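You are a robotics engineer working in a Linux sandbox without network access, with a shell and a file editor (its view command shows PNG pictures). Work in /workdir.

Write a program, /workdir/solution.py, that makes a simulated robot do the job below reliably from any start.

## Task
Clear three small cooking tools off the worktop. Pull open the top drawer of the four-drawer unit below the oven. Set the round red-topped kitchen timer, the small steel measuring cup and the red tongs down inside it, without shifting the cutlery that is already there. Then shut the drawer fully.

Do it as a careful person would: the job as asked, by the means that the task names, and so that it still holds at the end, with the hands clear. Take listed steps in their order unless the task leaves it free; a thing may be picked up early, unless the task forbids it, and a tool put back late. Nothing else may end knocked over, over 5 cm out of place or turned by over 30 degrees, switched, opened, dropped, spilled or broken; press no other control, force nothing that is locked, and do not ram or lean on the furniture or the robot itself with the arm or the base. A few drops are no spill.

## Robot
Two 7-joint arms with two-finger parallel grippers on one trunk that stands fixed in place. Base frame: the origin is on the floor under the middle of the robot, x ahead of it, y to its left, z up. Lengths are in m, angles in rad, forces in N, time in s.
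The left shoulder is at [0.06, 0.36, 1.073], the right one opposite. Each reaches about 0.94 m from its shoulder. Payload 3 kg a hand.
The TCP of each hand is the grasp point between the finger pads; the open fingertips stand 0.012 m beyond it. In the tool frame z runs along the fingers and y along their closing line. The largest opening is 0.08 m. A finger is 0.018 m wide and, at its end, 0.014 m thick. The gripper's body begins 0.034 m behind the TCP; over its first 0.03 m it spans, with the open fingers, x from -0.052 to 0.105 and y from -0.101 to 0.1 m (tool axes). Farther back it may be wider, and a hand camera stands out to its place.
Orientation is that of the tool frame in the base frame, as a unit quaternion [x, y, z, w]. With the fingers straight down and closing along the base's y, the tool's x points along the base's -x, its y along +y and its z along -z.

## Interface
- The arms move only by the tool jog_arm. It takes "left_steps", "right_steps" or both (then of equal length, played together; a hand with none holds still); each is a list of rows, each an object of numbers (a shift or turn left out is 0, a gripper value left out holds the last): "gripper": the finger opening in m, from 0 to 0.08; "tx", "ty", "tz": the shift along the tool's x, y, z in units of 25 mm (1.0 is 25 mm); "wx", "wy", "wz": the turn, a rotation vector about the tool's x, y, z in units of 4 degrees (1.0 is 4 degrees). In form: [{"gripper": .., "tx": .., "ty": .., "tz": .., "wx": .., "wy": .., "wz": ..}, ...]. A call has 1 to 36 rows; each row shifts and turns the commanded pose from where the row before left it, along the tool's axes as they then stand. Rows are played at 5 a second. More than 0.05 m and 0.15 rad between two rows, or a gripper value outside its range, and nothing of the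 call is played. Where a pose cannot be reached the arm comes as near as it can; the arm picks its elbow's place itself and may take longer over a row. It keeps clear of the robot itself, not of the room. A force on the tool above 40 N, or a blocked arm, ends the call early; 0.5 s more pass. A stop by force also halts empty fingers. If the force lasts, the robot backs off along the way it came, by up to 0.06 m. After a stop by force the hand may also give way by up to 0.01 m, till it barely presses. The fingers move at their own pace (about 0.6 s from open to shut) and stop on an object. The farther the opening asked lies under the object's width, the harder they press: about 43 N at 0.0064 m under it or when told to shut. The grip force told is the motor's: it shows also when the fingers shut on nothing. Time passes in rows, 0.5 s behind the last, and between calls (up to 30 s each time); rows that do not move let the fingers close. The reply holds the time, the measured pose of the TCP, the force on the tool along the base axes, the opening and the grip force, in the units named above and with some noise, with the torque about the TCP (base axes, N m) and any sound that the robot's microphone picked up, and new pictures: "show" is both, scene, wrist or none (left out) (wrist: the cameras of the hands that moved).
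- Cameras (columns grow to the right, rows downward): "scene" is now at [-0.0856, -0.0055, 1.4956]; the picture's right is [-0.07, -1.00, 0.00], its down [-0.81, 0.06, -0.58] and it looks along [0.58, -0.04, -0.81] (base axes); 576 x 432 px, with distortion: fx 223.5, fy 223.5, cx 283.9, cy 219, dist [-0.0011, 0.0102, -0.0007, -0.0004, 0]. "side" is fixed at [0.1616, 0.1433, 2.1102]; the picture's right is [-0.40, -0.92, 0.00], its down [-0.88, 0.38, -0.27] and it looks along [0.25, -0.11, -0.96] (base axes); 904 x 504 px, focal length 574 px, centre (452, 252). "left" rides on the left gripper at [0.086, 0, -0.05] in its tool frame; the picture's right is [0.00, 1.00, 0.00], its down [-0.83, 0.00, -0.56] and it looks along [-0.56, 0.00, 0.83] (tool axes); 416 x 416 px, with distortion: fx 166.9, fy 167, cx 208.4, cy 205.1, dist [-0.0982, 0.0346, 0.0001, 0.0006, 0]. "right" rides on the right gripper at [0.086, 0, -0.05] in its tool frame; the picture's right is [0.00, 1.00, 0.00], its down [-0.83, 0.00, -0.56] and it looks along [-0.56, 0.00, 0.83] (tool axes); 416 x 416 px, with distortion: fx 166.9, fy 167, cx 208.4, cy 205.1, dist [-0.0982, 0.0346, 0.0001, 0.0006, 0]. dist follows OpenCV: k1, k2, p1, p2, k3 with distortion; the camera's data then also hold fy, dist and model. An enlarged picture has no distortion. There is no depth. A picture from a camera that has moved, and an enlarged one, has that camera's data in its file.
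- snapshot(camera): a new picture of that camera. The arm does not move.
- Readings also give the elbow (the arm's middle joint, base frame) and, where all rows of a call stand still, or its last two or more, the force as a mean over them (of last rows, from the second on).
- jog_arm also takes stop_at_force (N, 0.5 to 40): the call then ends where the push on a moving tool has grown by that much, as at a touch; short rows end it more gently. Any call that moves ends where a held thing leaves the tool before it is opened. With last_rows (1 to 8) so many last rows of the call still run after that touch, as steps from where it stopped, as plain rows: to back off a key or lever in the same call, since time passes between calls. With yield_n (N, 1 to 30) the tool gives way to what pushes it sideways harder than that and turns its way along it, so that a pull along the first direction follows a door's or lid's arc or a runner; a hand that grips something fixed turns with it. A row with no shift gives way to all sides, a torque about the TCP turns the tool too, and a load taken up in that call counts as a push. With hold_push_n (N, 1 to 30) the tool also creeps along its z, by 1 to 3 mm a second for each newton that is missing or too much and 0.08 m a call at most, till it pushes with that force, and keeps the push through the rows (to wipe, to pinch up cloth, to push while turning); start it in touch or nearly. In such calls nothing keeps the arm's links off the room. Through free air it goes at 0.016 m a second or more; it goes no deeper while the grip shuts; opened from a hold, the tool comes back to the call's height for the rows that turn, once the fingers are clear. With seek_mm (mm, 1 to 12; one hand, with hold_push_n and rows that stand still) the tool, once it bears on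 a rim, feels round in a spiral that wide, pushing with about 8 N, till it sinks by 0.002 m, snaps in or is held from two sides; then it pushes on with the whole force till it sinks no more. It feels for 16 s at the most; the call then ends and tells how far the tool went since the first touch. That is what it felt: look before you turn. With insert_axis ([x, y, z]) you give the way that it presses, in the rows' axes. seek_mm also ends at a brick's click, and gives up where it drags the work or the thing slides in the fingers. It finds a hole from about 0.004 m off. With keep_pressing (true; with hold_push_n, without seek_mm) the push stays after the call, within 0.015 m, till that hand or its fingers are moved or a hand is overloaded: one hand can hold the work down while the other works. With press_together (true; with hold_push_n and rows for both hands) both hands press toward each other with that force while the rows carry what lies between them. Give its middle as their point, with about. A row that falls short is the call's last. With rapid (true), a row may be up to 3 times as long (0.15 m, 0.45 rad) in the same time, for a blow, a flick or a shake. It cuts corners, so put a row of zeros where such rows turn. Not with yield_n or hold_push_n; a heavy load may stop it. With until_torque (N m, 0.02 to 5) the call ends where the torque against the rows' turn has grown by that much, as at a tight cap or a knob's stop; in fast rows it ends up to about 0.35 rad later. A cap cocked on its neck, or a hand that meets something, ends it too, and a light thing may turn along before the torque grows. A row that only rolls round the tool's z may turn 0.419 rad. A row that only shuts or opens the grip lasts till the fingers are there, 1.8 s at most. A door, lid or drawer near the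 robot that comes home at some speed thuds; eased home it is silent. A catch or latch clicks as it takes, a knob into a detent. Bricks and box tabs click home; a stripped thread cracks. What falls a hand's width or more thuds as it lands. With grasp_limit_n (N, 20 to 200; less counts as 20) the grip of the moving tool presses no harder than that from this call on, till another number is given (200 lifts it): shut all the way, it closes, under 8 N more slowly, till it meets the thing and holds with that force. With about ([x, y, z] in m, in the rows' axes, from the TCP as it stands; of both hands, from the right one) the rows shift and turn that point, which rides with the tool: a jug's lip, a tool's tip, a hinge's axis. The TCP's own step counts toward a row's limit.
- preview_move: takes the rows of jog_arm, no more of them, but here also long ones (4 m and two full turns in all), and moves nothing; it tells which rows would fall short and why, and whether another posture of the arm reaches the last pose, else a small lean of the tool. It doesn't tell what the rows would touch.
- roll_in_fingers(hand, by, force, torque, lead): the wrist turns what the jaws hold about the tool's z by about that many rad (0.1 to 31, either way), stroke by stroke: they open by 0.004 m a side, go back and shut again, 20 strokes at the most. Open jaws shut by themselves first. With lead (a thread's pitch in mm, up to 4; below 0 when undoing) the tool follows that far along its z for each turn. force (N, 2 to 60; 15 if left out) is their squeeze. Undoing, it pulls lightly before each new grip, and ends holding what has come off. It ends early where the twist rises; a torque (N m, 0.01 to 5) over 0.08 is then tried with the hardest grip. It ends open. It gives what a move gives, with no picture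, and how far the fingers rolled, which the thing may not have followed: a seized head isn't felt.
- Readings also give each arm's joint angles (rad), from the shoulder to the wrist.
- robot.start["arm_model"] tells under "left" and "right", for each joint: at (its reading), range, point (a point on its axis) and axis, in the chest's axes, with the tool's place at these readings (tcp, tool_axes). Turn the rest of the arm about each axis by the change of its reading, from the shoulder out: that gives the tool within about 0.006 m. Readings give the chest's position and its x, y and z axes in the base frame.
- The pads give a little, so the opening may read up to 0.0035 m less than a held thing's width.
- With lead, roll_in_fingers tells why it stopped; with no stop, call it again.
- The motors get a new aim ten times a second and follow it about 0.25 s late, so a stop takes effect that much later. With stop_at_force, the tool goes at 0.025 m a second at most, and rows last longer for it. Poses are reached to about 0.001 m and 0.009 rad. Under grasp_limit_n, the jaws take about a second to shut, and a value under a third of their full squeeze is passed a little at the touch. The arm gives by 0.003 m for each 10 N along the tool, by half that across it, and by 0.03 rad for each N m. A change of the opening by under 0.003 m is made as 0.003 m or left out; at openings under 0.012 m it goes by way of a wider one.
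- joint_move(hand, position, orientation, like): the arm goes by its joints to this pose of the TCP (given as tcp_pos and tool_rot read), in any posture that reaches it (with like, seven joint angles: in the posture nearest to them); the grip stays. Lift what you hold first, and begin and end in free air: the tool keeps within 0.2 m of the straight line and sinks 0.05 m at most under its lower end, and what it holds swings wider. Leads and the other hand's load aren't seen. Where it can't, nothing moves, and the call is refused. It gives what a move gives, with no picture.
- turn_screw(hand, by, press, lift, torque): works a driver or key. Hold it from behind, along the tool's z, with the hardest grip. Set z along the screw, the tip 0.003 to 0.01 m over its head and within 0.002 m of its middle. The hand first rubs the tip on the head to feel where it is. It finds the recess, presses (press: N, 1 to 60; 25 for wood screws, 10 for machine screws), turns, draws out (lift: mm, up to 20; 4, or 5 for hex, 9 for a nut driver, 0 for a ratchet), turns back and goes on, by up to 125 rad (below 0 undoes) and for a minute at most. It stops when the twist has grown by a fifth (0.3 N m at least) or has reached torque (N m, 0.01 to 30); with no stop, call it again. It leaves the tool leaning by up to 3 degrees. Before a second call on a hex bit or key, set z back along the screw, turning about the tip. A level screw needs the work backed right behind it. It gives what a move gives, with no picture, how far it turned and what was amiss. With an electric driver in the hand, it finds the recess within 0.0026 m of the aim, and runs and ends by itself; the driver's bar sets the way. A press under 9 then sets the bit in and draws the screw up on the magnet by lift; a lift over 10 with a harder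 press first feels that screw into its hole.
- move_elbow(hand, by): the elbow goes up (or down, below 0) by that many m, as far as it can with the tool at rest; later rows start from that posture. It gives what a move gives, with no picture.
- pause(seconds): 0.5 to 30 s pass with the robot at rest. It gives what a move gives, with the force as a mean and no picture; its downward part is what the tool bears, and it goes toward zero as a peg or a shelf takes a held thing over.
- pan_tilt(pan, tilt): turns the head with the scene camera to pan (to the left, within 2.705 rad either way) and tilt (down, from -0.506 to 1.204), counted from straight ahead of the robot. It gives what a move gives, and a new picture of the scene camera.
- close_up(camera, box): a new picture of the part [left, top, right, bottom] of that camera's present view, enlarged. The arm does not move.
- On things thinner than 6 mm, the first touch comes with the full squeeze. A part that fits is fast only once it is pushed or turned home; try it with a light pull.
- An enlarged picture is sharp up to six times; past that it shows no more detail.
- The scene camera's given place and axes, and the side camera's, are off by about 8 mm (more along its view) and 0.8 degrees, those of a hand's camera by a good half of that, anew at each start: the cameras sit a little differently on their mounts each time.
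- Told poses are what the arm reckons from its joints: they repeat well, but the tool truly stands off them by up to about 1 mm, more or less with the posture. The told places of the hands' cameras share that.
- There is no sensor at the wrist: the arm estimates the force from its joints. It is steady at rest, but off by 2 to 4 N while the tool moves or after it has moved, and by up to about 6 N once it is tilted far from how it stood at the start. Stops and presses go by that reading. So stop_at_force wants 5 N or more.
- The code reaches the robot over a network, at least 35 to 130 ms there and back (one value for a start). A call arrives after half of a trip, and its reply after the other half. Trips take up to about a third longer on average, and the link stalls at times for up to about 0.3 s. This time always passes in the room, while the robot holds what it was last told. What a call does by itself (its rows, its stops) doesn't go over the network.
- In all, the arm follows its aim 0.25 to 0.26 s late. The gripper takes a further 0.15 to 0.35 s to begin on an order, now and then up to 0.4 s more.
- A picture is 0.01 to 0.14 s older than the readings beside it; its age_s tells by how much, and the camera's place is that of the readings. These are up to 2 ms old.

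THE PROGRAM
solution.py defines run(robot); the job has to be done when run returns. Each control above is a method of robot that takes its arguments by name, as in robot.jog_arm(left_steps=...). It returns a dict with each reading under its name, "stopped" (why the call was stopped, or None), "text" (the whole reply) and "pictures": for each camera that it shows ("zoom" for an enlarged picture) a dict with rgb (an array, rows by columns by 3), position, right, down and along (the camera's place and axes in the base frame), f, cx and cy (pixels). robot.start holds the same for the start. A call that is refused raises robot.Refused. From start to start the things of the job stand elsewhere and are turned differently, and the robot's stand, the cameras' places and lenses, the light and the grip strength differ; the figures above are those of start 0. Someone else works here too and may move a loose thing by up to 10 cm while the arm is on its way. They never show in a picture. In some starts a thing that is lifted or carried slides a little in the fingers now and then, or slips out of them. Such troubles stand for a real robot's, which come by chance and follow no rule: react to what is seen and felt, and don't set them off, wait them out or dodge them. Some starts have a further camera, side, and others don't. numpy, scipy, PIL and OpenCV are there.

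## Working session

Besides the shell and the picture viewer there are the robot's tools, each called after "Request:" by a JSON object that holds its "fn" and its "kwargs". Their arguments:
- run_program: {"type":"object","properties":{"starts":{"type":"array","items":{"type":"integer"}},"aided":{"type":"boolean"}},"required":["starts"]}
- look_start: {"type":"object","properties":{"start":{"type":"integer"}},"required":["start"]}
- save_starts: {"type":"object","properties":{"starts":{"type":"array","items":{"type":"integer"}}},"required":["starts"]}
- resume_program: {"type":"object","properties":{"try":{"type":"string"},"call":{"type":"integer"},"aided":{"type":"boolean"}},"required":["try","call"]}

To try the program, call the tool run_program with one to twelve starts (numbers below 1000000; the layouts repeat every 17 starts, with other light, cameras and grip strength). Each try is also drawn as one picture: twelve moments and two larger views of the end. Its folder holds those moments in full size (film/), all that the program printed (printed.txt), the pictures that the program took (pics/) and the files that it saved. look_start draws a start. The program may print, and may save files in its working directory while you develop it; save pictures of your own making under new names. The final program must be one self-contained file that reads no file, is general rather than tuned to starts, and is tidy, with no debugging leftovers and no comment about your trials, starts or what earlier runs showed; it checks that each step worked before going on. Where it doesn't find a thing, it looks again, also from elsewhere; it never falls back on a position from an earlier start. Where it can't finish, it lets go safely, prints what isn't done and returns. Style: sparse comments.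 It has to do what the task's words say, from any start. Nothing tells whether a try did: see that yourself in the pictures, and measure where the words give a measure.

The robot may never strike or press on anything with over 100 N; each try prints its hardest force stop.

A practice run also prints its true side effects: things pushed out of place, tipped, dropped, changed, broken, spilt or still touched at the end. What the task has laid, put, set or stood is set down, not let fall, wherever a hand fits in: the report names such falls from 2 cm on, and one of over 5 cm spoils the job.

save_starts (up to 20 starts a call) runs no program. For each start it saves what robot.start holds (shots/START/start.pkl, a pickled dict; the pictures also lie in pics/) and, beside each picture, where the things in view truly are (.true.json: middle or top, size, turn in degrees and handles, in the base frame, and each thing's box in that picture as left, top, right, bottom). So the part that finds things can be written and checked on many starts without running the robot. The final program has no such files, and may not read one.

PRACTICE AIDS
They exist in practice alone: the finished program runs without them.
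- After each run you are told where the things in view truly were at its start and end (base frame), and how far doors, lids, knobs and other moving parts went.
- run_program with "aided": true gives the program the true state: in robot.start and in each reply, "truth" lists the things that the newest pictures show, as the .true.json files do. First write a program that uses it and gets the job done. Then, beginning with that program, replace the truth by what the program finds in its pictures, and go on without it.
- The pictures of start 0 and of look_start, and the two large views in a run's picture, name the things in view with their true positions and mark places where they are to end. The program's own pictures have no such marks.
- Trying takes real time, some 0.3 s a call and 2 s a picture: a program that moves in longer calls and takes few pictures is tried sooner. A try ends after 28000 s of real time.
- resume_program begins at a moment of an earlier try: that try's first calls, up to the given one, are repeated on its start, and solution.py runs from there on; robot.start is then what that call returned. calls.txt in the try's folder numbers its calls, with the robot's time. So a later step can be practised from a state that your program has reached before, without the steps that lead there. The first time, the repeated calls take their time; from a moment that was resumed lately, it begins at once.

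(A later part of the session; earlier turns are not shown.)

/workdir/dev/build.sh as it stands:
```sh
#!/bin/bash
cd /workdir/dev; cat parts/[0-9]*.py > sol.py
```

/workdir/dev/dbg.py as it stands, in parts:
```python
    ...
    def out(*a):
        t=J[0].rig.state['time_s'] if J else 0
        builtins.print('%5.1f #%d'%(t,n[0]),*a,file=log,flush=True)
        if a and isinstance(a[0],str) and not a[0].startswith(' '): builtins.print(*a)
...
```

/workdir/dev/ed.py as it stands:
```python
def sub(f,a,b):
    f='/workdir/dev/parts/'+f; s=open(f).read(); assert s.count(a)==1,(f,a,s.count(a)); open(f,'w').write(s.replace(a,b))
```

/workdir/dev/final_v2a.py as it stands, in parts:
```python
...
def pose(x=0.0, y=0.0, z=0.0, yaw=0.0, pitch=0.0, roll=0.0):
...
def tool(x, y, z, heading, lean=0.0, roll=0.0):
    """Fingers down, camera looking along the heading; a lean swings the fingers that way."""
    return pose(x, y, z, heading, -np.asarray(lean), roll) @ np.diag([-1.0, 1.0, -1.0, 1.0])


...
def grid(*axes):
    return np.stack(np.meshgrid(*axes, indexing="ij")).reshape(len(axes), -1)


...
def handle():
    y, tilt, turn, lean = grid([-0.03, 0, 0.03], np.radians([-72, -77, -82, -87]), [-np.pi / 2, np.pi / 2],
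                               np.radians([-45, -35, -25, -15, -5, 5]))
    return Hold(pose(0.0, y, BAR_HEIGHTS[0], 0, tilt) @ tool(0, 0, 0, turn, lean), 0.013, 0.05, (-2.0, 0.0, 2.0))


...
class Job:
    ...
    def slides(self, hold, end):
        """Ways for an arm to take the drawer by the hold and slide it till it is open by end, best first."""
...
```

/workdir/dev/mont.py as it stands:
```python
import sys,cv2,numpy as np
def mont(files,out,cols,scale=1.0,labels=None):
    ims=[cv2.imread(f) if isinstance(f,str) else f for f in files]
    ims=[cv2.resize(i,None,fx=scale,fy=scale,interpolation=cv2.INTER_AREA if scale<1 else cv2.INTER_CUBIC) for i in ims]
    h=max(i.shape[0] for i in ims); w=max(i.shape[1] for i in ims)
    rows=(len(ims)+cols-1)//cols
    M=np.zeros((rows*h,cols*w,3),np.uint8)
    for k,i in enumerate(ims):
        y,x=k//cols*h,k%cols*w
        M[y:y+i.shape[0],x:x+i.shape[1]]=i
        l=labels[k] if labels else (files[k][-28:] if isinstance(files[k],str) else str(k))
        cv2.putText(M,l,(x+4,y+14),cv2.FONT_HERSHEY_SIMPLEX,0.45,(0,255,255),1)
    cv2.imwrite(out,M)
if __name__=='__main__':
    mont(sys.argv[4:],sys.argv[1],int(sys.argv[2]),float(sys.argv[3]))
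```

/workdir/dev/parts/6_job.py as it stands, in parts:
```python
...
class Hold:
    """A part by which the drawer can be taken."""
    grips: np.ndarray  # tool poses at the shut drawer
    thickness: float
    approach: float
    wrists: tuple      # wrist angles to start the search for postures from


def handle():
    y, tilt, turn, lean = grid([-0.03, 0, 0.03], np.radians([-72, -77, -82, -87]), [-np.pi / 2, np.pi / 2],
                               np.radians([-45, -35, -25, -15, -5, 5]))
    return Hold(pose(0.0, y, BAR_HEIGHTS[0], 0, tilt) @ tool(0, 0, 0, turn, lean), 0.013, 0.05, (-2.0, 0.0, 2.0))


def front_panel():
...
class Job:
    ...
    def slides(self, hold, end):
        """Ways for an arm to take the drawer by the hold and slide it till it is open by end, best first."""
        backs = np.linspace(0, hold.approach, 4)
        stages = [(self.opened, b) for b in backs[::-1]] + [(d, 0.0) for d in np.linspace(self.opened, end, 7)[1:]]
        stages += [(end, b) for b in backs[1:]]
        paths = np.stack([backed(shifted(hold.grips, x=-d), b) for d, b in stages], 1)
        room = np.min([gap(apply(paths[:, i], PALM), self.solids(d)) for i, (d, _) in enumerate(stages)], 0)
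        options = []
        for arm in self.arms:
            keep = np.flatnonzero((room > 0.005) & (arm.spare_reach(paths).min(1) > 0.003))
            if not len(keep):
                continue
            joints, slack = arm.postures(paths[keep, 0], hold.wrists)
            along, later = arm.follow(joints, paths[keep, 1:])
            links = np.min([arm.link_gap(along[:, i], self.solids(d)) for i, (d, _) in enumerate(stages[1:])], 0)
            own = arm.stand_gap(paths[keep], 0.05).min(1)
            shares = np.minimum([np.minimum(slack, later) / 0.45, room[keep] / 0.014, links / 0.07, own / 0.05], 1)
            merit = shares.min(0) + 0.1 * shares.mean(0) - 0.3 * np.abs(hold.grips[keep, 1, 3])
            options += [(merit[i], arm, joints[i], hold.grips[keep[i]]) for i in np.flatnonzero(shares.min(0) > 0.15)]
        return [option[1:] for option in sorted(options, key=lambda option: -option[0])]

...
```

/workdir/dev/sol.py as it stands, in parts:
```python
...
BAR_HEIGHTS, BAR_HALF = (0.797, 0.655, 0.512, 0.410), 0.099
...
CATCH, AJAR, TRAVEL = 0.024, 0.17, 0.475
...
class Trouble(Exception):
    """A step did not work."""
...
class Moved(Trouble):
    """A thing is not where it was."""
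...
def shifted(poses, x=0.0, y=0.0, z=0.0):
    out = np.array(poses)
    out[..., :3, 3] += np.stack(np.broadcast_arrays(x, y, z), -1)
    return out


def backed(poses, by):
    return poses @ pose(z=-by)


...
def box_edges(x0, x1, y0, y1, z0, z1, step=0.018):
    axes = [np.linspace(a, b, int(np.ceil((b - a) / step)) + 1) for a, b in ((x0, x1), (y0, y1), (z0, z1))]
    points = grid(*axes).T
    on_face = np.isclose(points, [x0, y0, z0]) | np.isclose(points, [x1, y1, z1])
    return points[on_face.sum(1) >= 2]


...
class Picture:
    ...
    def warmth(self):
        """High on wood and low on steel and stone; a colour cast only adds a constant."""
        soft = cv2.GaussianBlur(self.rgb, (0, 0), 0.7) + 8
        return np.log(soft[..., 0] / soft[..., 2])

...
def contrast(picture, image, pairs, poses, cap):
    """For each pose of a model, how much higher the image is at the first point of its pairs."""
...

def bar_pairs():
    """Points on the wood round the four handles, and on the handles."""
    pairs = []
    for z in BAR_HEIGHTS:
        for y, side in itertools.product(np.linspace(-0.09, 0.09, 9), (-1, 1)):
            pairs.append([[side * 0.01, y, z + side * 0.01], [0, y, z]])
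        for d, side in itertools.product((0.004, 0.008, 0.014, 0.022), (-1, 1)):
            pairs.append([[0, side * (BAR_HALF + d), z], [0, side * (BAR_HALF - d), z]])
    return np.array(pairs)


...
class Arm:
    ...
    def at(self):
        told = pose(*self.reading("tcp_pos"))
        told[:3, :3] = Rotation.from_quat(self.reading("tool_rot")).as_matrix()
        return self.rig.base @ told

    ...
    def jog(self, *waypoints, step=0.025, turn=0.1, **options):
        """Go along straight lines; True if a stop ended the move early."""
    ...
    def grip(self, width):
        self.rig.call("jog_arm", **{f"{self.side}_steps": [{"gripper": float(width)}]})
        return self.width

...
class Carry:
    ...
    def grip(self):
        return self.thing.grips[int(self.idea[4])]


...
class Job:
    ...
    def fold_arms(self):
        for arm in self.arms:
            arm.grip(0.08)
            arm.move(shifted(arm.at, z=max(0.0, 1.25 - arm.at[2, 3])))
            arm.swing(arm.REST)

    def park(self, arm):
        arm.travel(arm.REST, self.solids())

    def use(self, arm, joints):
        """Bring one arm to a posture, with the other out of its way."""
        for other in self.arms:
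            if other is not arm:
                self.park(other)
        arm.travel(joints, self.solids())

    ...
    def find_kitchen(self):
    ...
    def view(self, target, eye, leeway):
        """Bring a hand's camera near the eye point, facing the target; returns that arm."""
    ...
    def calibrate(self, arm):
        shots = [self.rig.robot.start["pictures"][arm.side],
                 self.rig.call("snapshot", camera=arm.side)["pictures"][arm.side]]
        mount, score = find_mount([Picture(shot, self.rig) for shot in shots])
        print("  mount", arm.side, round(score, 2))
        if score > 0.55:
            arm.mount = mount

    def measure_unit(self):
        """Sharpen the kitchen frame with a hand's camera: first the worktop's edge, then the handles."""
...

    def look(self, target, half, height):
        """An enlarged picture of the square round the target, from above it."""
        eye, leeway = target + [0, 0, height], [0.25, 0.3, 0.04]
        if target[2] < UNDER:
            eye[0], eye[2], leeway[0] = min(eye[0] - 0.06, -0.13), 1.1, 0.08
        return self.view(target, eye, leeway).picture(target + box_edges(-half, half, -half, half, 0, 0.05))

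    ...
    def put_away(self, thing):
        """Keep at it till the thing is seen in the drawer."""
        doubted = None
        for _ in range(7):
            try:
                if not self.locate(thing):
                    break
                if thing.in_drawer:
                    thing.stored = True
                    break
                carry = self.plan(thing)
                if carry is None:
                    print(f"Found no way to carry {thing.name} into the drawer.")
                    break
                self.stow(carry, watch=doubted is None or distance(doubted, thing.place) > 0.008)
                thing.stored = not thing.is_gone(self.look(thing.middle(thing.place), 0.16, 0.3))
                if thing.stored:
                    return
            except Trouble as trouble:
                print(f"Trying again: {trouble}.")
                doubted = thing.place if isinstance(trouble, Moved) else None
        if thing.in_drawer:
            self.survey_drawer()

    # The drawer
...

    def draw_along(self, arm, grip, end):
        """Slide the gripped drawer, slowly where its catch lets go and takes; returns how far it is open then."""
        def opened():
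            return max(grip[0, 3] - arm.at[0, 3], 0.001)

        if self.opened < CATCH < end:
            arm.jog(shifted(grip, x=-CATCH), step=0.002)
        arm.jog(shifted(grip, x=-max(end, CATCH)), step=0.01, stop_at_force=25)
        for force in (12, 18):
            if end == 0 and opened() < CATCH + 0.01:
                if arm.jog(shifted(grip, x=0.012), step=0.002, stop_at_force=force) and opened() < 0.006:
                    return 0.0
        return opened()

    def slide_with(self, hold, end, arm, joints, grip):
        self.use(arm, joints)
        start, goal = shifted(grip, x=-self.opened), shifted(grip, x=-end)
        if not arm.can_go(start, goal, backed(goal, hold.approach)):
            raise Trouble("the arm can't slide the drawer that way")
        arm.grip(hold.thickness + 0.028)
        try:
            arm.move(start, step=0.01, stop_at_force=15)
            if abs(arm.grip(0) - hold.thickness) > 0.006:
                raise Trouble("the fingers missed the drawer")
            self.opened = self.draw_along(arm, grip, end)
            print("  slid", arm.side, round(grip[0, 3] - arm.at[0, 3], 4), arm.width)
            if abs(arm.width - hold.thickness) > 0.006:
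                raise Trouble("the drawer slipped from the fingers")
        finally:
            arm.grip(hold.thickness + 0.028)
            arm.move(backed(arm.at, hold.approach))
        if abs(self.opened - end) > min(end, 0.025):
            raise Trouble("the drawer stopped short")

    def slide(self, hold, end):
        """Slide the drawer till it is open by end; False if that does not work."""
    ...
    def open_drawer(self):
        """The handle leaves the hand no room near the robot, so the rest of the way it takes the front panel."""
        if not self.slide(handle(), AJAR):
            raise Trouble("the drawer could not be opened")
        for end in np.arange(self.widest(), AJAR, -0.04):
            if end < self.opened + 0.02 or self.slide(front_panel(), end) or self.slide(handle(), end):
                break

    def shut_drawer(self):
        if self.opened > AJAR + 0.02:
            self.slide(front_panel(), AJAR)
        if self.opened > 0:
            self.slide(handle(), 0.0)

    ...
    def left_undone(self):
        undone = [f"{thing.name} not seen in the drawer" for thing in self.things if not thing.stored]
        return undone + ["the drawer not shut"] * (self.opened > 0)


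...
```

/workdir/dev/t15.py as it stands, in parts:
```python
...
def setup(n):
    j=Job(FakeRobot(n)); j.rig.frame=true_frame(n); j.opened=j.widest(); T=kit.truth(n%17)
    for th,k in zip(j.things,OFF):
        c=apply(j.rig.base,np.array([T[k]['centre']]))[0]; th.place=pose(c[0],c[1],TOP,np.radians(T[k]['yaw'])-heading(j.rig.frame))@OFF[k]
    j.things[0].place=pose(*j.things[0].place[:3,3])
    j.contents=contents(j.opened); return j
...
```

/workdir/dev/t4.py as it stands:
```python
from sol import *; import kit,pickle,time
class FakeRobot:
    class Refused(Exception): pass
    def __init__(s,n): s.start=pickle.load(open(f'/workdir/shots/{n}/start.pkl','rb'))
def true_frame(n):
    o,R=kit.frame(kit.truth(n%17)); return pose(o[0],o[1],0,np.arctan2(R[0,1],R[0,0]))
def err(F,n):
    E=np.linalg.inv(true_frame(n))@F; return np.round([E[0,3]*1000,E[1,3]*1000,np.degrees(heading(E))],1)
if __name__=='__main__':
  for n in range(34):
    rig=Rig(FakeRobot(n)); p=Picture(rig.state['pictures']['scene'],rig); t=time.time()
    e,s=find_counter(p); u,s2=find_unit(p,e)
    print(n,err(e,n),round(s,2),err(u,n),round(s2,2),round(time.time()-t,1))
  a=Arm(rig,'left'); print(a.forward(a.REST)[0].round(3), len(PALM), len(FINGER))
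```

```bash
cd /workdir/dev; ls ../runs | head -40 | tr '\n' ' '; cat probe.py | head -60; for f in ../runs/00[1-6]*/printed.txt; do echo $f; head -c 1500 $f; done
```

```text
003_start0 004_start0 005_start0 006_start6 007_start6 008_start6 009_start0 009_start1 009_start10 009_start13 009_start15 009_start2 009_start4 009_start7 010_start7 011_start7 012_start7 013_start0 013_start5 014_start1 014_start2 014_start3 014_start4 014_start6 014_start7 015_start10 015_start11 015_start12 015_start13 015_start14 015_start15 015_start16 015_start8 015_start9 016_start12 017_start5 018_start1 018_start10 018_start6 018_start9 import sys; sys.path.insert(0,'/workdir/dev')
from sol import *
import pickle, traceback
np.set_printoptions(precision=3,suppress=True,linewidth=200)
def run(robot):
    j=Job(robot); rig=j.rig; T={}
    call=rig.call
    def spy(name,**a):
        r=call(name,**a)
        for t in r.get('truth') or []: T[t['name']]=t
        return r
    rig.call=spy
    for t in robot.start['truth']: T[t['name']]=t
    d=T['top drawer']; a=-np.array(d['axis'][:2]); rig.frame=TF=pose(*d['handles'][0][:2],0,np.arctan2(a[1],a[0]))
    old=j.solids
    j.solids=lambda opened=None: np.vstack([old(opened),box(0.04,0.35,0.15,0.85,TOP,TOP+0.06)])
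    def P(n):
        t=T[n]; c=apply(rig.base,np.array([t['centre']]))[0]; p=pose(c[0],c[1],TOP,np.radians(t['yaw'])-heading(TF))
        return p@{'kitchen timer':pose(),'measuring cup':pose(-0.0435),'tongs':pose(-0.136,-0.015)}[n]
    def say(w,n):
        rig.call('snapshot',camera='left'); t=T[n]; print(w,n[-5:],apply(rig.base,np.array([t['centre']]))[0],t['yaw'],t['tilt'],t['foot_top_z'],'w',arm.width,rig.state['left_gripper_force'],'z %.4f'%arm.at[2,3],'dial',T['dial']['now'])
    arm=j.arms[0]; j.fold_arms()
    hs=np.arange(0,6.2,0.5)
    for n,gs,op in (('kitchen timer',[tool(0,0,0.031,h,0.0) for h in hs],0.08),
                 ('kitchen timer',[tool(0,0,0.036,h,0.5) for h in hs],0.08),
                 ('tongs',[tool(0.12,0,0.018,h,0) for h in (0,np.pi)],0.06),
                 ('tongs',[tool(0.04,0,0.018,h,0) for h in (0,np.pi)],0.045)):
      try:
        G=P(n)@np.array(gs); q,sl=arm.postures(shifted(G,z=0.1)); k=sl.argmax(); g=G[k]
        j.use(arm,q[k]); arm.grip(op); arm.move(backed(g,0.06)); print(arm.jog(g,step=0.004,stop_at_force=6),np.linalg.inv(g)@arm.at[:,3]); say('before',n)
        arm.grip(0); say('gripped',n); arm.move(shifted(g,z=0.06),step=0.012); say('lifted',n)
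        arm.move(shifted(g,z=0.06)@pose(yaw=0.6),shifted(g,z=0.06),shifted(g,z=0.012)); say('shaken',n)
        st=arm.jog(shifted(g,z=-0.004),step=0.002,stop_at_force=6); say(f'down {st}',n)
        arm.grip(op); say('open',n); arm.move(backed(g,0.06),shifted(g,z=0.1)); say('end',n)
      except Exception: traceback.print_exc(file=sys.stdout)
../runs/003_start0/printed.txt
/workdir/runs/003_start0 ['Refused', 'start']
{'top drawer': {'name': 'top drawer', 'centre': [0.862, -0.215, 0.779], 'handles': [[0.617, -0.215, 0.797]], 'moves': 'slides', 'axis': [-1.0, 0.0, 0.0], 'now': 0.0, 'shut_open': [0.0, 0.475]}, 'kitchen timer': {'name': 'kitchen timer', 'centre': [0.652, -0.01, 0.927], 'size': [0.062, 0.062, 0.034], 'yaw': 155.0, 'tilt': 0, 'foot_top_z': [0.91, 0.944]}, 'measuring cup': {'name': 'measuring cup', 'centre': [0.697, 0.371, 0.936], 'size': [0.165, 0.078, 0.052], 'yaw': -166.0, 'tilt': 0, 'foot_top_z': [0.91, 0.962], 'handles': [[0.65, 0.36, 0.96]]}, 'tongs': {'name': 'tongs', 'centre': [0.843, -0.012, 0.925], 'size': [0.269, 0.045, 0.03], 'yaw': -14.0, 'tilt': 0, 'foot_top_z': [0.91, 0.94], 'handles': [[0.808, -0.018, 0.925]]}, 'dial': {'name': 'dial', 'centre': [0.652, -0.01, 0.958], 'moves': 'turns', 'axis': [0.0, 0.0, -1.0], 'pivot': [0.652, -0.01, 0.949], 'now': 0.0, 'shut_open': [0.0, 355.0]}, 'pot holder': {'name': 'pot holder', 'centre': [0.735, -0.335, 0.916], 'corners': [[0.817, -0.418, 0.918], [0.817, -0.253, 0.919], [0.652, -0.253, 0.914], [0.652, -0.418, 0.918]], 'top_z': 0.922}}
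{'position': array([-0.0856, -0.0055,  1.4956]), 'right': array([-0.0706, -0.9975,  0.    ]), 'down': array([-0.8128,  0.0575, -0.5796]), 'along': array([ 0.5782, -0.0409, -0.8149]), 'f': 715.1, 'cx': 172.4, 'cy': 350.1, 'age_s': 0.046, 'rgb': (435, 576, 3)}
[ 0.2558  0.544   0.486   2.4104 -1.9082  1.4558  1.2575] True
[ 0.4595 -0.2486  1.1578]
[../runs/004_start0/printed.txt
['stopped', 'text', 'time_s', 'left_tcp_pos', 'left_tool_rot', 'left_force', 'left_ft_torque', 'left_gripper_width', 'left_gripper_force', 'left_joint angles', 'left_elbow', 'right_tcp_pos', 'right_tool_rot', 'right_force', 'right_ft_torque', 'right_gripper_width', 'right_gripper_force', 'right_joint angles', 'right_elbow', "left joints allow a turn about the tool's z of", 'chest position', 'chest axes', 'head pan, tilt', 'truth', 'pictures', 'arm_model']
go err 0.0010 left t 23.3 [0.4993 0.0494 1.0497] q [ 0.297 -0.009  0.318  2.136  0.003  1.011 -0.955] F [ 1.6 -1.3  2.1] w 0.08 0.0 None
{'name': 'top drawer', 'centre': [0.534, -0.215, 0.779], 'handles': [[0.289, -0.215, 0.797]], 'moves': 'slides', 'axis': [-1.0, 0.0, 0.0], 'now': 0.3277, 'shut_open': [0.0, 0.475]}
{'name': 'kitchen timer', 'centre': [0.652, -0.01, 0.927], 'size': [0.062, 0.062, 0.034], 'yaw': 155.0, 'tilt': 0, 'foot_top_z': [0.91, 0.944]}
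{'name': 'top drawer inside', 'top': [0.6, -0.215, 0.76], 'size': [0.511, 0.486], 'yaw': -90.0}
{'name': 'measuring cup', 'centre': [0.697, 0.371, 0.936], 'size': [0.165, 0.078, 0.052], 'yaw': -166.0, 'tilt': 0, 'foot_top_z': [0.91, 0.962], 'handles': [[0.65, 0.36, 0.96]]}
{'name': 'tongs', 'centre': [0.843, -0.012, 0.925], 'size': [0.269, 0.045, 0.03], 'yaw': -14.0, 'tilt': 0, 'foot_top_z': [0.91, 0.94], 'handles': [[0.808, -0.018, 0.925]]}
{'name': 'dial', 'centre': [0.652, -0.01, 0.958], 'moves': 'turns', 'axis': [0.0, 0.0, -1.0], 'pivot': [0.652, -0.01, 0.949], 'now':../runs/005_start0/printed.txt
go err 0.0016 left t 24.1 [0.5489 0.25   1.0988] q [ 0.14  -0.164  0.077  2.185  0.019  1.114  0.209] F [ 1.2 -1.2  0.4] w 0.08 0.0 None
go err 0.0363 right t 25.5 [ 0.2871 -0.2142  0.7966] q [ 0.456  0.599  0.688  2.789 -1.552  1.684  1.689] F [-0.4  2.2  0.2] w 0.0795 0.2 None
go err 0.0412 right t 26.3 [ 0.2871 -0.2142  0.7966] q [ 0.456  0.599  0.688  2.789 -1.552  1.684  1.689] F [-0.4  2.2  0.2] w 0.0795 0.0 None
go err 0.1694 right t 28.0 [ 0.2918 -0.2142  0.8291] q [ 0.698  0.349  0.508  2.852 -1.443  1.485  1.593] F [ 0.2  1.9 -6.3] w 0.08 1.9 stopped in row 3 (right hand): the force on the tool passed its limit at 40 N (the readings are from after the stop); the commanded pose is now the measured one
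jm right t 29.1 [ 0.2947 -0.214   0.8299] q [ 0.689  0.351  0.503  2.833 -1.417  1.485  1.567] F [ 0.3  2.2 -0.4] w 0.0795 0.1 stopped (right hand): the force on the tool passed its limit at 46 N (the readings are from after the stop); the commanded pose is now the measured one
   like [ 0.  -0.6  0.   2.2  0.   1.5  0. ]
go err 0.0012 left t 33.8 [ 0.4991 -0.0997  0.9992] q [ 0.489  0.351  0.356  1.812 -0.147  1.007  0.906] F [ 0.6 -0.2  1.9] w 0.08 0.1 None
go err 0.0011 left t 35.5 [ 0.6206 -0.1009  1.0497] q [ 0.475  0.618  0.304  1.258 -0.173  1.29   0.764] F [ 1.  -1.4  0.9] w 0.08 0.0 None
go err 0.0009 left t 38.2 [0.5494 0.0006 1.0802] q [ 0.44   0.175  0.208  1.824 -0.042  1.147  1.464] F [-0.4 -0.8  0.2] w 0.08 0.1 None
go err 0.0006 left t 42.4 [0.5497 0.000../runs/006_start6/printed.txt
unit 0.9462131
ERR scene [-6.75 -9.54 -0.4 ]
mount left [ 8. -2.  5.] 0.77547324
mount right [ 0.  -2.5 -3.5] 0.9097686
Traceback (most recent call last):
  File "/workdir/dev/gather.py", line 27, in run
    j.measure_unit(); print('ERR hand',err(), rig.state['time_s'])
    ~~~~~~~~~~~~~~^^
  File "/workdir/dev/sol.py", line 620, in measure_unit
    arm = self.view(np.array([EDGE, y, UNDER]), np.array([-0.14, y, 1.15]))
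  File "/workdir/dev/sol.py", line 603, in view
    raise Trouble("no hand can get a view of that place")
sol.Trouble: no hand can get a view of that place
```

```bash
cd /workdir/dev; cat > ../solution.py <<'EOF'
import numpy as np
from scipy.spatial.transform import Rotation as R
def run(robot):
    s=robot.start
    M=R.from_quat(s['left_tool_rot']).as_matrix(); print(M.round(2))
    for i in range(6):
        s=robot.jog_arm(left_steps=[dict(gripper=0.0)]); s=robot.jog_arm(left_steps=[{},{}])
        print(3*i,s['left_tcp_pos'],s['left_force'],s['left_gripper_width'],s['left_gripper_force'],s['stopped'])
        if i==5: break
        s=robot.jog_arm(left_steps=[dict(gripper=0.03)]); s=robot.jog_arm(left_steps=[dict(tz=0.12)],stop_at_force=10)
    for i in range(18):
        M=R.from_quat(s['left_tool_rot']).as_matrix(); d=M.T@np.array([-0.002,0,0])/0.025
        s=robot.jog_arm(left_steps=[dict(tx=float(d[0]),ty=float(d[1]),tz=float(d[2])),{},{}],show='wrist')
        t=[x['now'] for x in s.get('truth') or [] if x['name']=='top drawer']
        print(i,s['left_tcp_pos'],s['left_force'],s['left_gripper_width'],s['left_gripper_force'],t,s['stopped'] and s['stopped'][:40])
EOF
```

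```text
(no output)
```

Request:
{"fn": "resume_program", "kwargs": {"try": "027_start102", "call": 45, "aided": true}}

```text
start 102: the program ran to its end; ended at 128 s after 40 calls; force stops 0; side effects: drawers drawer4 is still touched; picture: runs/029_start102/film.png
truly, at the start (base frame, m): top drawer middle [0.862, -0.215, 0.779], slid to 0.0 (shut 0.0, open 0.475); kitchen timer middle [0.652, -0.01, 0.927], turned 155.0 degrees; measuring cup middle [0.697, 0.371, 0.936], turned -166.0 degrees; tongs middle [0.843, -0.012, 0.925], turned -14.0 degrees; pot holder middle [0.735, -0.335, 0.916]; dial middle [0.652, -0.01, 0.958], turned to 0.0 degrees (shut 0.0, open 355.0)
truly, at the end (base frame, m): top drawer middle [0.833, -0.215, 0.779], slid to 0.0283 (shut 0.0, open 0.475); kitchen timer middle [0.652, -0.01, 0.927], turned 155.0 degrees; measuring cup middle [0.697, 0.371, 0.936], turned -166.0 degrees; tongs middle [0.843, -0.012, 0.925], turned -14.0 degrees; pot holder middle [0.735, -0.335, 0.916]; dial middle [0.652, -0.01, 0.958], turned to 0.0 degrees (shut 0.0, open 355.0); second drawer middle [0.862, -0.215, 0.635], slid to 0.0 (shut 0.0, open 0.475); third drawer middle [0.862, -0.215, 0.492], slid to 0.0 (shut 0.0, open 0.475)
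truly, parts that move: top drawer slides from 0 (shut) to 475 (open) mm: 0 at the start, 0 to 28.3 on the way, 28.3 at the end; dial turns from 0 (shut) to 355 (open) degrees: 0 at the start, 0 to 0 on the way, 0 at the end; oven door turns from 0 (shut) to 88 (open) degrees: 0 at the start, 0 to 0 on the way, 0 at the end; second drawer slides from 0 (shut) to 475 (open) mm: 0 at the start, 0 to 0 on the way, 0 at the end; third drawer slides from 0 (shut) to 475 (open) mm: 0 at the start, 0 to 0 on the way, 0 at the end
[[-0.09  0.23  0.97]
 [ 1.   -0.    0.09]
 [ 0.02  0.97 -0.22]]
0 [0.6161, -0.216, 0.7968] [-0.1, 2.7, 0.0] 0.0117 21.7 None
3 [0.6193, -0.2158, 0.7959] [-1.2, 1.6, 0.8] 0.0117 21.1 None
6 [0.6216, -0.2156, 0.7954] [-0.6, 3.0, -0.1] 0.0118 21.9 None
9 [0.6282, -0.2147, 0.7939] [-0.7, 0.5, -0.3] 0.0 17.5 None
12 [0.6306, -0.2143, 0.7929] [-1.9, 2.0, -1.0] 0.0 17.3 None
15 [0.6323, -0.2137, 0.7924] [-3.3, 2.8, -1.0] 0.0 17.0 None
0 [0.6315, -0.2139, 0.7926] [-1.3, 1.3, -0.7] 0.0 16.8 [0.0008] None
1 [0.6298, -0.2136, 0.7925] [-1.0, 2.4, -0.8] 0.0 17.6 [0.0008] None
2 [0.6278, -0.2139, 0.7925] [1.4, 3.6, -0.8] 0.0 17.4 [0.0008] None
3 [0.6278, -0.2136, 0.7924] [5.1, 2.0, -1.6] 0.0 18.0 [0.0008] None
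4 [0.6273, -0.2134, 0.7927] [9.8, 0.8, -1.6] 0.0 17.3 [0.0011] None
5 [0.6268, -0.2125, 0.7923] [13.1, -0.5, -2.5] 0.0 16.6 [0.0016] None
6 [0.6258, -0.2122, 0.7922] [14.1, -2.0, -3.1] 0.0 17.1 [0.0024] None
7 [0.6258, -0.2122, 0.7922] [17.3, -2.0, -3.7] 0.0 17.5 [0.0025] None
8 [0.6242, -0.212, 0.7923] [18.9, -3.2, -4.3] 0.0 17.3 [0.0043] None
9 [0.6207, -0.212, 0.7923] [14.6, -0.6, -5.2] 0.0 17.1 [0.0078] None
10 [0.6182, -0.2118, 0.7923] [13.2, 0.3, -3.0] 0.0 17.6 [0.0102] None
11 [0.6147, -0.2119, 0.7922] [9.8, 1.9, -5.0] 0.0 17.4 [0.0138] None
12 [0.6107, -0.2117, 0.7921] [7.2, 1.8, -2.9] 0.0 17.7 [0.0178] None
13 [0.6086, -0.2118, 0.7922] [5.3, 2.8, -3.3] 0.0 17.2 [0.0199] None
14 [0.6065, -0.2119, 0.7922] [5.6, 2.1, -2.4] 0.0 17.0 [0.022] None
15 [0.605, -0.212, 0.7923] [6.7, 2.7, -1.7] 0.0 17.1 [0.0235] None
16 [0.6032, -0.2119, 0.7921] [5.8, 3.2, -2.2] 0.0 17.3 [0.0253] None
17 [0.6001, -0.2122, 0.7924] [4.6, 2.3, -3.0] 0.0 17.2 [0.0283] None
```

```bash
cd /workdir/dev; cat > ../solution.py <<'EOF'
def run(robot):
    robot.jog_arm(left_steps=[dict(gripper=0.0)],right_steps=[dict(gripper=0.0)]); s=robot.jog_arm(left_steps=[{},{}],right_steps=[{},{}])
    print('GRIP',s['left_gripper_force'],s['right_gripper_force'])
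EOF
cat > t29.py <<'EOF'
from t15 import *
def desc(o):
    arm,q,g=o; z=g[:3,2]
    return '%s y%.2f lean%d tilt%d cam%+d'%(arm.side[0],g[1,3],round(np.degrees(np.arcsin(z[1]))),round(np.degrees(np.arctan2(-z[2],z[0]))),np.sign(g[1,0]))
for n in range(17):
    j=setup(n); j.opened=0; a=j.slides(handle(),AJAR); j.opened=AJAR; b=j.slides(handle(),0)
    print(n,len(a),a and desc(a[0]),'|',len(b),b and desc(b[0]),'| small lean:',sum(abs(o[2][1,2])<0.1 for o in a),flush=True)
EOF
timeout 550 python3 t29.py
```

```text
0 89 l y0.00 lean-5 tilt13 cam+1 | 94 l y0.00 lean-5 tilt13 cam+1 | small lean: 62
1 42 r y0.00 lean5 tilt8 cam+1 | 45 r y0.03 lean5 tilt8 cam+1 | small lean: 27
2 53 r y0.00 lean5 tilt8 cam+1 | 53 r y0.00 lean5 tilt8 cam+1 | small lean: 35
3 89 l y0.00 lean-5 tilt13 cam+1 | 94 l y0.00 lean-5 tilt13 cam+1 | small lean: 62
4 78 l y0.00 lean5 tilt8 cam+1 | 83 l y0.00 lean5 tilt8 cam+1 | small lean: 54
5 76 l y0.00 lean-5 tilt8 cam+1 | 79 l y0.00 lean-5 tilt8 cam+1 | small lean: 58
6 71 l y0.00 lean5 tilt8 cam+1 | 72 l y0.00 lean5 tilt8 cam+1 | small lean: 36
7 60 r y0.00 lean5 tilt3 cam+1 | 62 r y0.00 lean5 tilt8 cam+1 | small lean: 43
8 82 l y0.00 lean5 tilt8 cam+1 | 81 l y0.00 lean5 tilt8 cam+1 | small lean: 54
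9 42 r y0.00 lean5 tilt8 cam+1 | 45 r y0.03 lean5 tilt8 cam+1 | small lean: 27
10 70 l y0.00 lean-5 tilt8 cam+1 | 78 l y0.00 lean-5 tilt8 cam+1 | small lean: 51
11 72 l y0.00 lean-5 tilt8 cam+1 | 78 l y0.00 lean-5 tilt8 cam+1 | small lean: 54
12 78 l y0.00 lean5 tilt8 cam+1 | 83 l y0.00 lean5 tilt8 cam+1 | small lean: 54
13 23 r y0.03 lean-15 tilt3 cam-1 | 25 r y0.03 lean-15 tilt3 cam-1 | small lean: 14
14 89 l y0.00 lean-5 tilt13 cam+1 | 94 l y0.00 lean-5 tilt13 cam+1 | small lean: 62
15 42 r y0.00 lean5 tilt8 cam+1 | 45 r y0.03 lean5 tilt8 cam+1 | small lean: 27
16 76 l y0.00 lean-5 tilt8 cam+1 | 79 l y0.00 lean-5 tilt8 cam+1 | small lean: 58
```

Request:
{"fn": "run_program", "kwargs": {"starts": [0,41,102,103,104,110], "aided": true}}

```text
start 0: the program ran to its end; ended at 3 s after 2 calls; force stops 0; side effects: none; picture: runs/030_start0/film.png
truly, at the start (base frame, m): top drawer middle [0.862, -0.215, 0.779], slid to 0.0 (shut 0.0, open 0.475); kitchen timer middle [0.652, -0.01, 0.927], turned 155.0 degrees; measuring cup middle [0.697, 0.371, 0.936], turned -166.0 degrees; tongs middle [0.843, -0.012, 0.925], turned -14.0 degrees; dial middle [0.652, -0.01, 0.958], turned to 0.0 degrees (shut 0.0, open 355.0); pot holder middle [0.735, -0.335, 0.916]
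truly, at the end (base frame, m): top drawer middle [0.862, -0.215, 0.779], slid to 0.0 (shut 0.0, open 0.475); kitchen timer middle [0.652, -0.01, 0.927], turned 155.0 degrees; measuring cup middle [0.697, 0.371, 0.936], turned -166.0 degrees; tongs middle [0.843, -0.012, 0.925], turned -14.0 degrees; dial middle [0.652, -0.01, 0.958], turned to 0.0 degrees (shut 0.0, open 355.0); pot holder middle [0.735, -0.335, 0.916]
truly, parts that move: top drawer slides from 0 (shut) to 475 (open) mm: 0 at the start, 0 to 0 on the way, 0 at the end; dial turns from 0 (shut) to 355 (open) degrees: 0 at the start, 0 to 0 on the way, 0 at the end
GRIP 29.3 33.0

start 41: the program ran to its end; ended at 2 s after 2 calls; force stops 0; side effects: none; picture: runs/030_start41/film.png
truly, at the start (base frame, m): top drawer middle [0.973, 0.174, 0.779], slid to 0.0 (shut 0.0, open 0.475); kitchen timer middle [0.644, 0.351, 0.927], turned -105.0 degrees; measuring cup middle [0.414, 0.538, 0.936], turned 45.0 degrees; tongs middle [0.753, 0.274, 0.925], turned 29.0 degrees; dial middle [0.644, 0.351, 0.958], turned to 0.0 degrees (shut 0.0, open 355.0)
truly, at the end (base frame, m): top drawer middle [0.973, 0.174, 0.779], slid to 0.0 (shut 0.0, open 0.475); kitchen timer middle [0.644, 0.351, 0.927], turned -105.0 degrees; measuring cup middle [0.414, 0.538, 0.936], turned 45.0 degrees; tongs middle [0.753, 0.274, 0.925], turned 29.0 degrees; dial middle [0.644, 0.351, 0.958], turned to 0.0 degrees (shut 0.0, open 355.0)
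truly, parts that move: top drawer slides from 0 (shut) to 475 (open) mm: 0 at the start, 0 to 0 on the way, 0 at the end; dial turns from 0 (shut) to 355 (open) degrees: 0 at the start, 0 to 0 on the way, 0 at the end
GRIP 16.6 17.7

start 102: the program ran to its end; ended at 3 s after 2 calls; force stops 0; side effects: none; picture: runs/030_start102/film.png
truly, at the start (base frame, m): top drawer middle [0.862, -0.215, 0.779], slid to 0.0 (shut 0.0, open 0.475); kitchen timer middle [0.652, -0.01, 0.927], turned 155.0 degrees; measuring cup middle [0.697, 0.371, 0.936], turned -166.0 degrees; tongs middle [0.843, -0.012, 0.925], turned -14.0 degrees; pot holder middle [0.735, -0.335, 0.916]; dial middle [0.652, -0.01, 0.958], turned to 0.0 degrees (shut 0.0, open 355.0)
truly, at the end (base frame, m): top drawer middle [0.862, -0.215, 0.779], slid to 0.0 (shut 0.0, open 0.475); kitchen timer middle [0.652, -0.01, 0.927], turned 155.0 degrees; measuring cup middle [0.697, 0.371, 0.936], turned -166.0 degrees; tongs middle [0.843, -0.012, 0.925], turned -14.0 degrees; pot holder middle [0.735, -0.335, 0.916]; dial middle [0.652, -0.01, 0.958], turned to 0.0 degrees (shut 0.0, open 355.0)
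truly, parts that move: top drawer slides from 0 (shut) to 475 (open) mm: 0 at the start, 0 to 0 on the way, 0 at the end; dial turns from 0 (shut) to 355 (open) degrees: 0 at the start, 0 to 0 on the way, 0 at the end
GRIP 17.1 17.2

start 103: the program ran to its end; ended at 3 s after 2 calls; force stops 0; side effects: none; picture: runs/030_start103/film.png
truly, at the start (base frame, m): top drawer middle [1.044, 0.104, 0.779], slid to 0.0 (shut 0.0, open 0.475); kitchen timer middle [0.555, 0.383, 0.927], turned 74.0 degrees; measuring cup middle [0.459, 0.585, 0.936], turned 83.0 degrees; tongs middle [0.768, 0.179, 0.925], turned -115.0 degrees; dial middle [0.555, 0.383, 0.958], turned to 0.0 degrees (shut 0.0, open 355.0)
truly, at the end (base frame, m): top drawer middle [1.044, 0.104, 0.779], slid to 0.0 (shut 0.0, open 0.475); kitchen timer middle [0.555, 0.383, 0.927], turned 74.0 degrees; measuring cup middle [0.459, 0.585, 0.936], turned 83.0 degrees; tongs middle [0.768, 0.179, 0.925], turned -115.0 degrees; dial middle [0.555, 0.383, 0.958], turned to 0.0 degrees (shut 0.0, open 355.0)
truly, parts that move: top drawer slides from 0 (shut) to 475 (open) mm: 0 at the start, 0 to 0 on the way, 0 at the end; dial turns from 0 (shut) to 355 (open) degrees: 0 at the start, 0 to 0 on the way, 0 at the end
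GRIP 27.4 25.0

start 104: the program ran to its end; ended at 3 s after 2 calls; force stops 0; side effects: none; picture: runs/030_start104/film.png
truly, at the start (base frame, m): top drawer middle [0.973, 0.033, 0.779], slid to 0.0 (shut 0.0, open 0.475); kitchen timer middle [0.585, 0.404, 0.927], turned 96.0 degrees; measuring cup middle [0.577, 0.191, 0.936], turned -157.0 degrees; tongs middle [0.701, 0.107, 0.925], turned -148.0 degrees; dial middle [0.585, 0.404, 0.958], turned to 0.0 degrees (shut 0.0, open 355.0)
truly, at the end (base frame, m): top drawer middle [0.973, 0.033, 0.779], slid to 0.0 (shut 0.0, open 0.475); kitchen timer middle [0.585, 0.404, 0.927], turned 96.0 degrees; measuring cup middle [0.577, 0.191, 0.936], turned -157.0 degrees; tongs middle [0.701, 0.107, 0.925], turned -148.0 degrees; dial middle [0.585, 0.404, 0.958], turned to 0.0 degrees (shut 0.0, open 355.0)
truly, parts that move: top drawer slides from 0 (shut) to 475 (open) mm: 0 at the start, 0 to 0 on the way, 0 at the end; dial turns from 0 (shut) to 355 (open) degrees: 0 at the start, 0 to 0 on the way, 0 at the end
GRIP 26.6 27.0

start 110: the program ran to its end; ended at 3 s after 2 calls; force stops 0; side effects: none; picture: runs/030_start110/film.png
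truly, at the start (base frame, m): top drawer middle [0.903, 0.316, 0.779], slid to 0.0 (shut 0.0, open 0.475); kitchen timer middle [0.742, 0.49, 0.927], turned -38.0 degrees; measuring cup middle [0.372, 0.761, 0.936], turned -146.0 degrees; tongs middle [0.533, 0.6, 0.925], turned 51.0 degrees; dial middle [0.742, 0.49, 0.958], turned to 0.0 degrees (shut 0.0, open 355.0)
truly, at the end (base frame, m): top drawer middle [0.903, 0.316, 0.779], slid to 0.0 (shut 0.0, open 0.475); kitchen timer middle [0.742, 0.49, 0.927], turned -38.0 degrees; measuring cup middle [0.372, 0.761, 0.936], turned -146.0 degrees; tongs middle [0.533, 0.6, 0.925], turned 51.0 degrees; dial middle [0.742, 0.49, 0.958], turned to 0.0 degrees (shut 0.0, open 355.0)
truly, parts that move: top drawer slides from 0 (shut) to 475 (open) mm: 0 at the start, 0 to 0 on the way, 0 at the end; dial turns from 0 (shut) to 355 (open) degrees: 0 at the start, 0 to 0 on the way, 0 at the end
GRIP 19.3 19.7
```

```bash
cd /workdir/dev; cp -r parts parts_v2a; cat > e.py <<'EOF'
from ed import sub
f='6_job.py'
sub(f,'''    approach: float
    wrists: tuple      # wrist angles to start the search for postures from


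def handle():
    y, tilt, turn, lean = grid([-0.03, 0, 0.03], np.radians([-72, -77, -82, -87]), [-np.pi / 2, np.pi / 2],
                               np.radians([-45, -35, -25, -15, -5, 5]))
    return Hold(pose(0.0, y, BAR_HEIGHTS[0], 0, tilt) @ tool(0, 0, 0, turn, lean), 0.013, 0.05, (-2.0, 0.0, 2.0))
''','''    approach: float
    wrists: tuple      # wrist angles to start the search for postures from
    hook: float = 0.0  # how much deeper the hand goes to get the drawer past its catch


def handle(hook=0.0):
    y, tilt, turn, lean = grid([-0.03, 0, 0.03], np.radians([-77, -82, -86, -90]), [-np.pi / 2, np.pi / 2],
                               np.radians([-25, -15, -7, -3, 0, 4]))
    return Hold(pose(0.0, y, BAR_HEIGHTS[0], 0, tilt) @ tool(0, 0, 0, turn, lean), 0.013, 0.05, (-2.0, 0.0, 2.0), hook)
''')
sub(f,'''        stages = [(self.opened, b) for b in backs[::-1]] + [(d, 0.0) for d in np.linspace(self.opened, end, 7)[1:]]
        stages += [(end, b) for b in backs[1:]]
''','''        stages = [(self.opened, b) for b in (*backs[::-1], -hold.hook)]
        stages += [(d, 0.0) for d in np.linspace(self.opened, end, 7)[1:]] + [(end, b) for b in backs[1:]]
''')
EOF
python3 e.py; ./build.sh; cat > t29.py <<'EOF'
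from t15 import *
def desc(o):
    arm,q,g=o; z=g[:3,2]
    return '%s y%.2f lean%d tilt%d cam%+d'%(arm.side[0],g[1,3],round(np.degrees(np.arcsin(z[1]))),round(np.degrees(np.arctan2(-z[2],z[0]))),np.sign(g[1,0]))
for n in (0,1,2,4,5,6,7,8,10,11,13):
    j=setup(n); j.opened=0; a=j.slides(handle(0.017),AJAR); j.opened=AJAR; b=j.slides(handle(),0)
    print(n,len(a),[desc(x) for x in a[:2]],'|',len(b),b and desc(b[0]),flush=True)
EOF
timeout 550 python3 t29.py
```

```text
0 50 ['l y0.00 lean0 tilt8 cam+1', 'l y0.00 lean0 tilt8 cam-1'] | 166 l y0.00 lean0 tilt13 cam+1
1 30 ['r y0.03 lean0 tilt0 cam+1', 'r y0.00 lean0 tilt4 cam+1'] | 105 r y0.00 lean0 tilt13 cam+1
2 40 ['r y0.00 lean0 tilt0 cam+1', 'r y-0.03 lean0 tilt0 cam+1'] | 119 r y0.00 lean0 tilt13 cam+1
4 70 ['l y0.00 lean0 tilt0 cam+1', 'l y0.00 lean0 tilt0 cam-1'] | 199 l y0.00 lean0 tilt13 cam+1
5 65 ['l y0.03 lean0 tilt0 cam+1', 'l y0.03 lean0 tilt0 cam-1'] | 188 l y0.00 lean-4 tilt8 cam+1
6 40 ['l y0.00 lean0 tilt0 cam+1', 'l y0.00 lean0 tilt0 cam-1'] | 152 l y0.00 lean0 tilt13 cam+1
7 47 ['r y-0.03 lean0 tilt0 cam+1', 'r y0.00 lean0 tilt0 cam-1'] | 138 r y0.00 lean7 tilt8 cam+1
8 53 ['l y0.00 lean0 tilt0 cam+1', 'l y0.00 lean0 tilt0 cam-1'] | 180 l y0.00 lean0 tilt13 cam+1
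10 66 ['l y0.00 lean0 tilt0 cam-1', 'l y0.00 lean0 tilt0 cam+1'] | 195 l y0.00 lean0 tilt13 cam+1
11 65 ['l y0.03 lean0 tilt0 cam-1', 'l y0.03 lean0 tilt0 cam+1'] | 186 l y0.00 lean0 tilt13 cam+1
13 10 ['r y0.03 lean-4 tilt0 cam+1', 'r y0.03 lean-4 tilt4 cam+1'] | 59 r y0.03 lean-15 tilt0 cam-1
```

```bash
cd /workdir/dev; cat > e.py <<'EOF'
from ed import sub
f='6_job.py'
sub(f,'''    def draw_along(self, arm, grip, end):
        """Slide the gripped drawer, slowly where its catch lets go and takes; returns how far it is open then."""
        def opened():
            return max(grip[0, 3] - arm.at[0, 3], 0.001)

        if self.opened < CATCH < end:
            arm.jog(shifted(grip, x=-CATCH), step=0.002)
        arm.jog(''','''    def unlatch(self, arm, hook):
        """The catch may hold harder than a pinch, so the pads shut behind the bar and draw it out."""
        start, behind = arm.at, 0.7 * hook
        arm.grip(0.03)
        arm.jog(backed(start, -hook), step=0.005, stop_at_force=10)
        arm.grip(0)
        arm.jog(shifted(backed(start, -behind), x=-2 * CATCH), step=0.002)
        arm.grip(0.03)
        arm.jog(backed(arm.at, behind), step=0.005)

    def draw_along(self, arm, grip, end):
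        """Slide the gripped drawer, slowly where its catch takes; returns how far it is open then."""
        def opened():
            return max(float(grip[0, 3] - arm.at[0, 3]), 0.001)

        arm.jog(''')
sub(f,'''    def slide_with(self, hold, end, arm, joints, grip):
        self.use(arm, joints)
''','''    def slide_with(self, hold, end, arm, joints, grip):
        def pinch():
            if abs(arm.grip(0) - hold.thickness) > 0.006:
                raise Moved("the fingers do not have the drawer")

        self.use(arm, joints)
''')
sub(f,'''            if abs(arm.grip(0) - hold.thickness) > 0.006:
                raise Trouble("the fingers missed the drawer")
            self.opened = self.draw_along(arm, grip, end)
            print("  slid", arm.side, round(grip[0, 3] - arm.at[0, 3], 4), arm.width)
            if abs(arm.width - hold.thickness) > 0.006:
                raise Trouble("the drawer slipped from the fingers")
''','''            pinch()
            if self.opened < CATCH < end:
                self.unlatch(arm, hold.hook)
                pinch()
            reached = self.draw_along(arm, grip, end)
            print("  slid", arm.side, round(grip[0, 3] - arm.at[0, 3], 4), arm.width)
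            self.opened = max(self.opened, reached)
            pinch()
            self.opened = reached
''')
sub(f,'''            except Trouble as trouble:
                print(f"Trying again: {trouble}.")
        return False
''','''            except Trouble as trouble:
                print(f"Trying again: {trouble}.")
                if isinstance(trouble, Moved):
                    self.measure_drawer()
        return False
''')
sub(f,'''        if not self.slide(handle(), AJAR):
''','''        if not (self.slide(handle(hook=0.017), AJAR) or self.slide(handle(), AJAR)):
''')
sub(f,'''    def look(self, target, half, height):
''','''    def measure_drawer(self):
        """See from its handle how far the drawer is open."""
        bar, steps = np.array([-self.opened, 0, BAR_HEIGHTS[0]]), np.arange(0, TRAVEL, 0.001)
        for y in (0.1, -0.1):
            with contextlib.suppress(Trouble):
                arm = self.view(bar, bar + [-0.2, y, 0.3], [0.08, 0.2, 0.05])
                picture = arm.picture(bar + box_edges(-0.1, 0.17, -0.13, 0.13, 0, 0))
                scores = contrast(picture, picture.warmth(), bar_pairs(BAR_HEIGHTS[:1]), pose(x=-steps), 0.2)
                print("  drawer", round(self.opened, 4), steps[scores.argmax()], round(scores.max(), 2), round(scores[np.abs(steps - steps[scores.argmax()]) > 0.015].max(), 2))
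                if scores.max() > 0.5:
                    self.opened = float(steps[scores.argmax()])
                    return

    def look(self, target, half, height):
''')
sub(f,'''        return undone + ["the drawer not shut"] * (self.opened > 0)
''','''        return undone + (["the drawer not shut"] if self.opened > 0 else [])
''')
sub('2_vision.py','''def bar_pairs():
    """Points on the wood round the four handles, and on the handles."""
    pairs = []
    for z in BAR_HEIGHTS:
''','''def bar_pairs(heights=BAR_HEIGHTS):
    """Points on the wood round the handles, and on the handles."""
    pairs = []
    for z in heights:
''')
EOF
python3 e.py; ./build.sh; cat > ../solution.py <<'EOF'
import sys; sys.path.insert(0,'/workdir/dev')
from dbg import run
import sol
def do(self):
    self.fold_arms(); self.find_kitchen()
    for arm in self.arms: self.calibrate(arm)
    self.measure_unit()
    def m():
        k=self.opened; self.measure_drawer(); self.opened=k
    m()
    self.slide(sol.handle(hook=0.017),sol.AJAR); m()
    self.slide(sol.handle(),0.07); m()
    self.shut_drawer()
    for arm in self.arms: self.park(arm)
sol.Job.do=do
EOF
```

```text
(no output)
```

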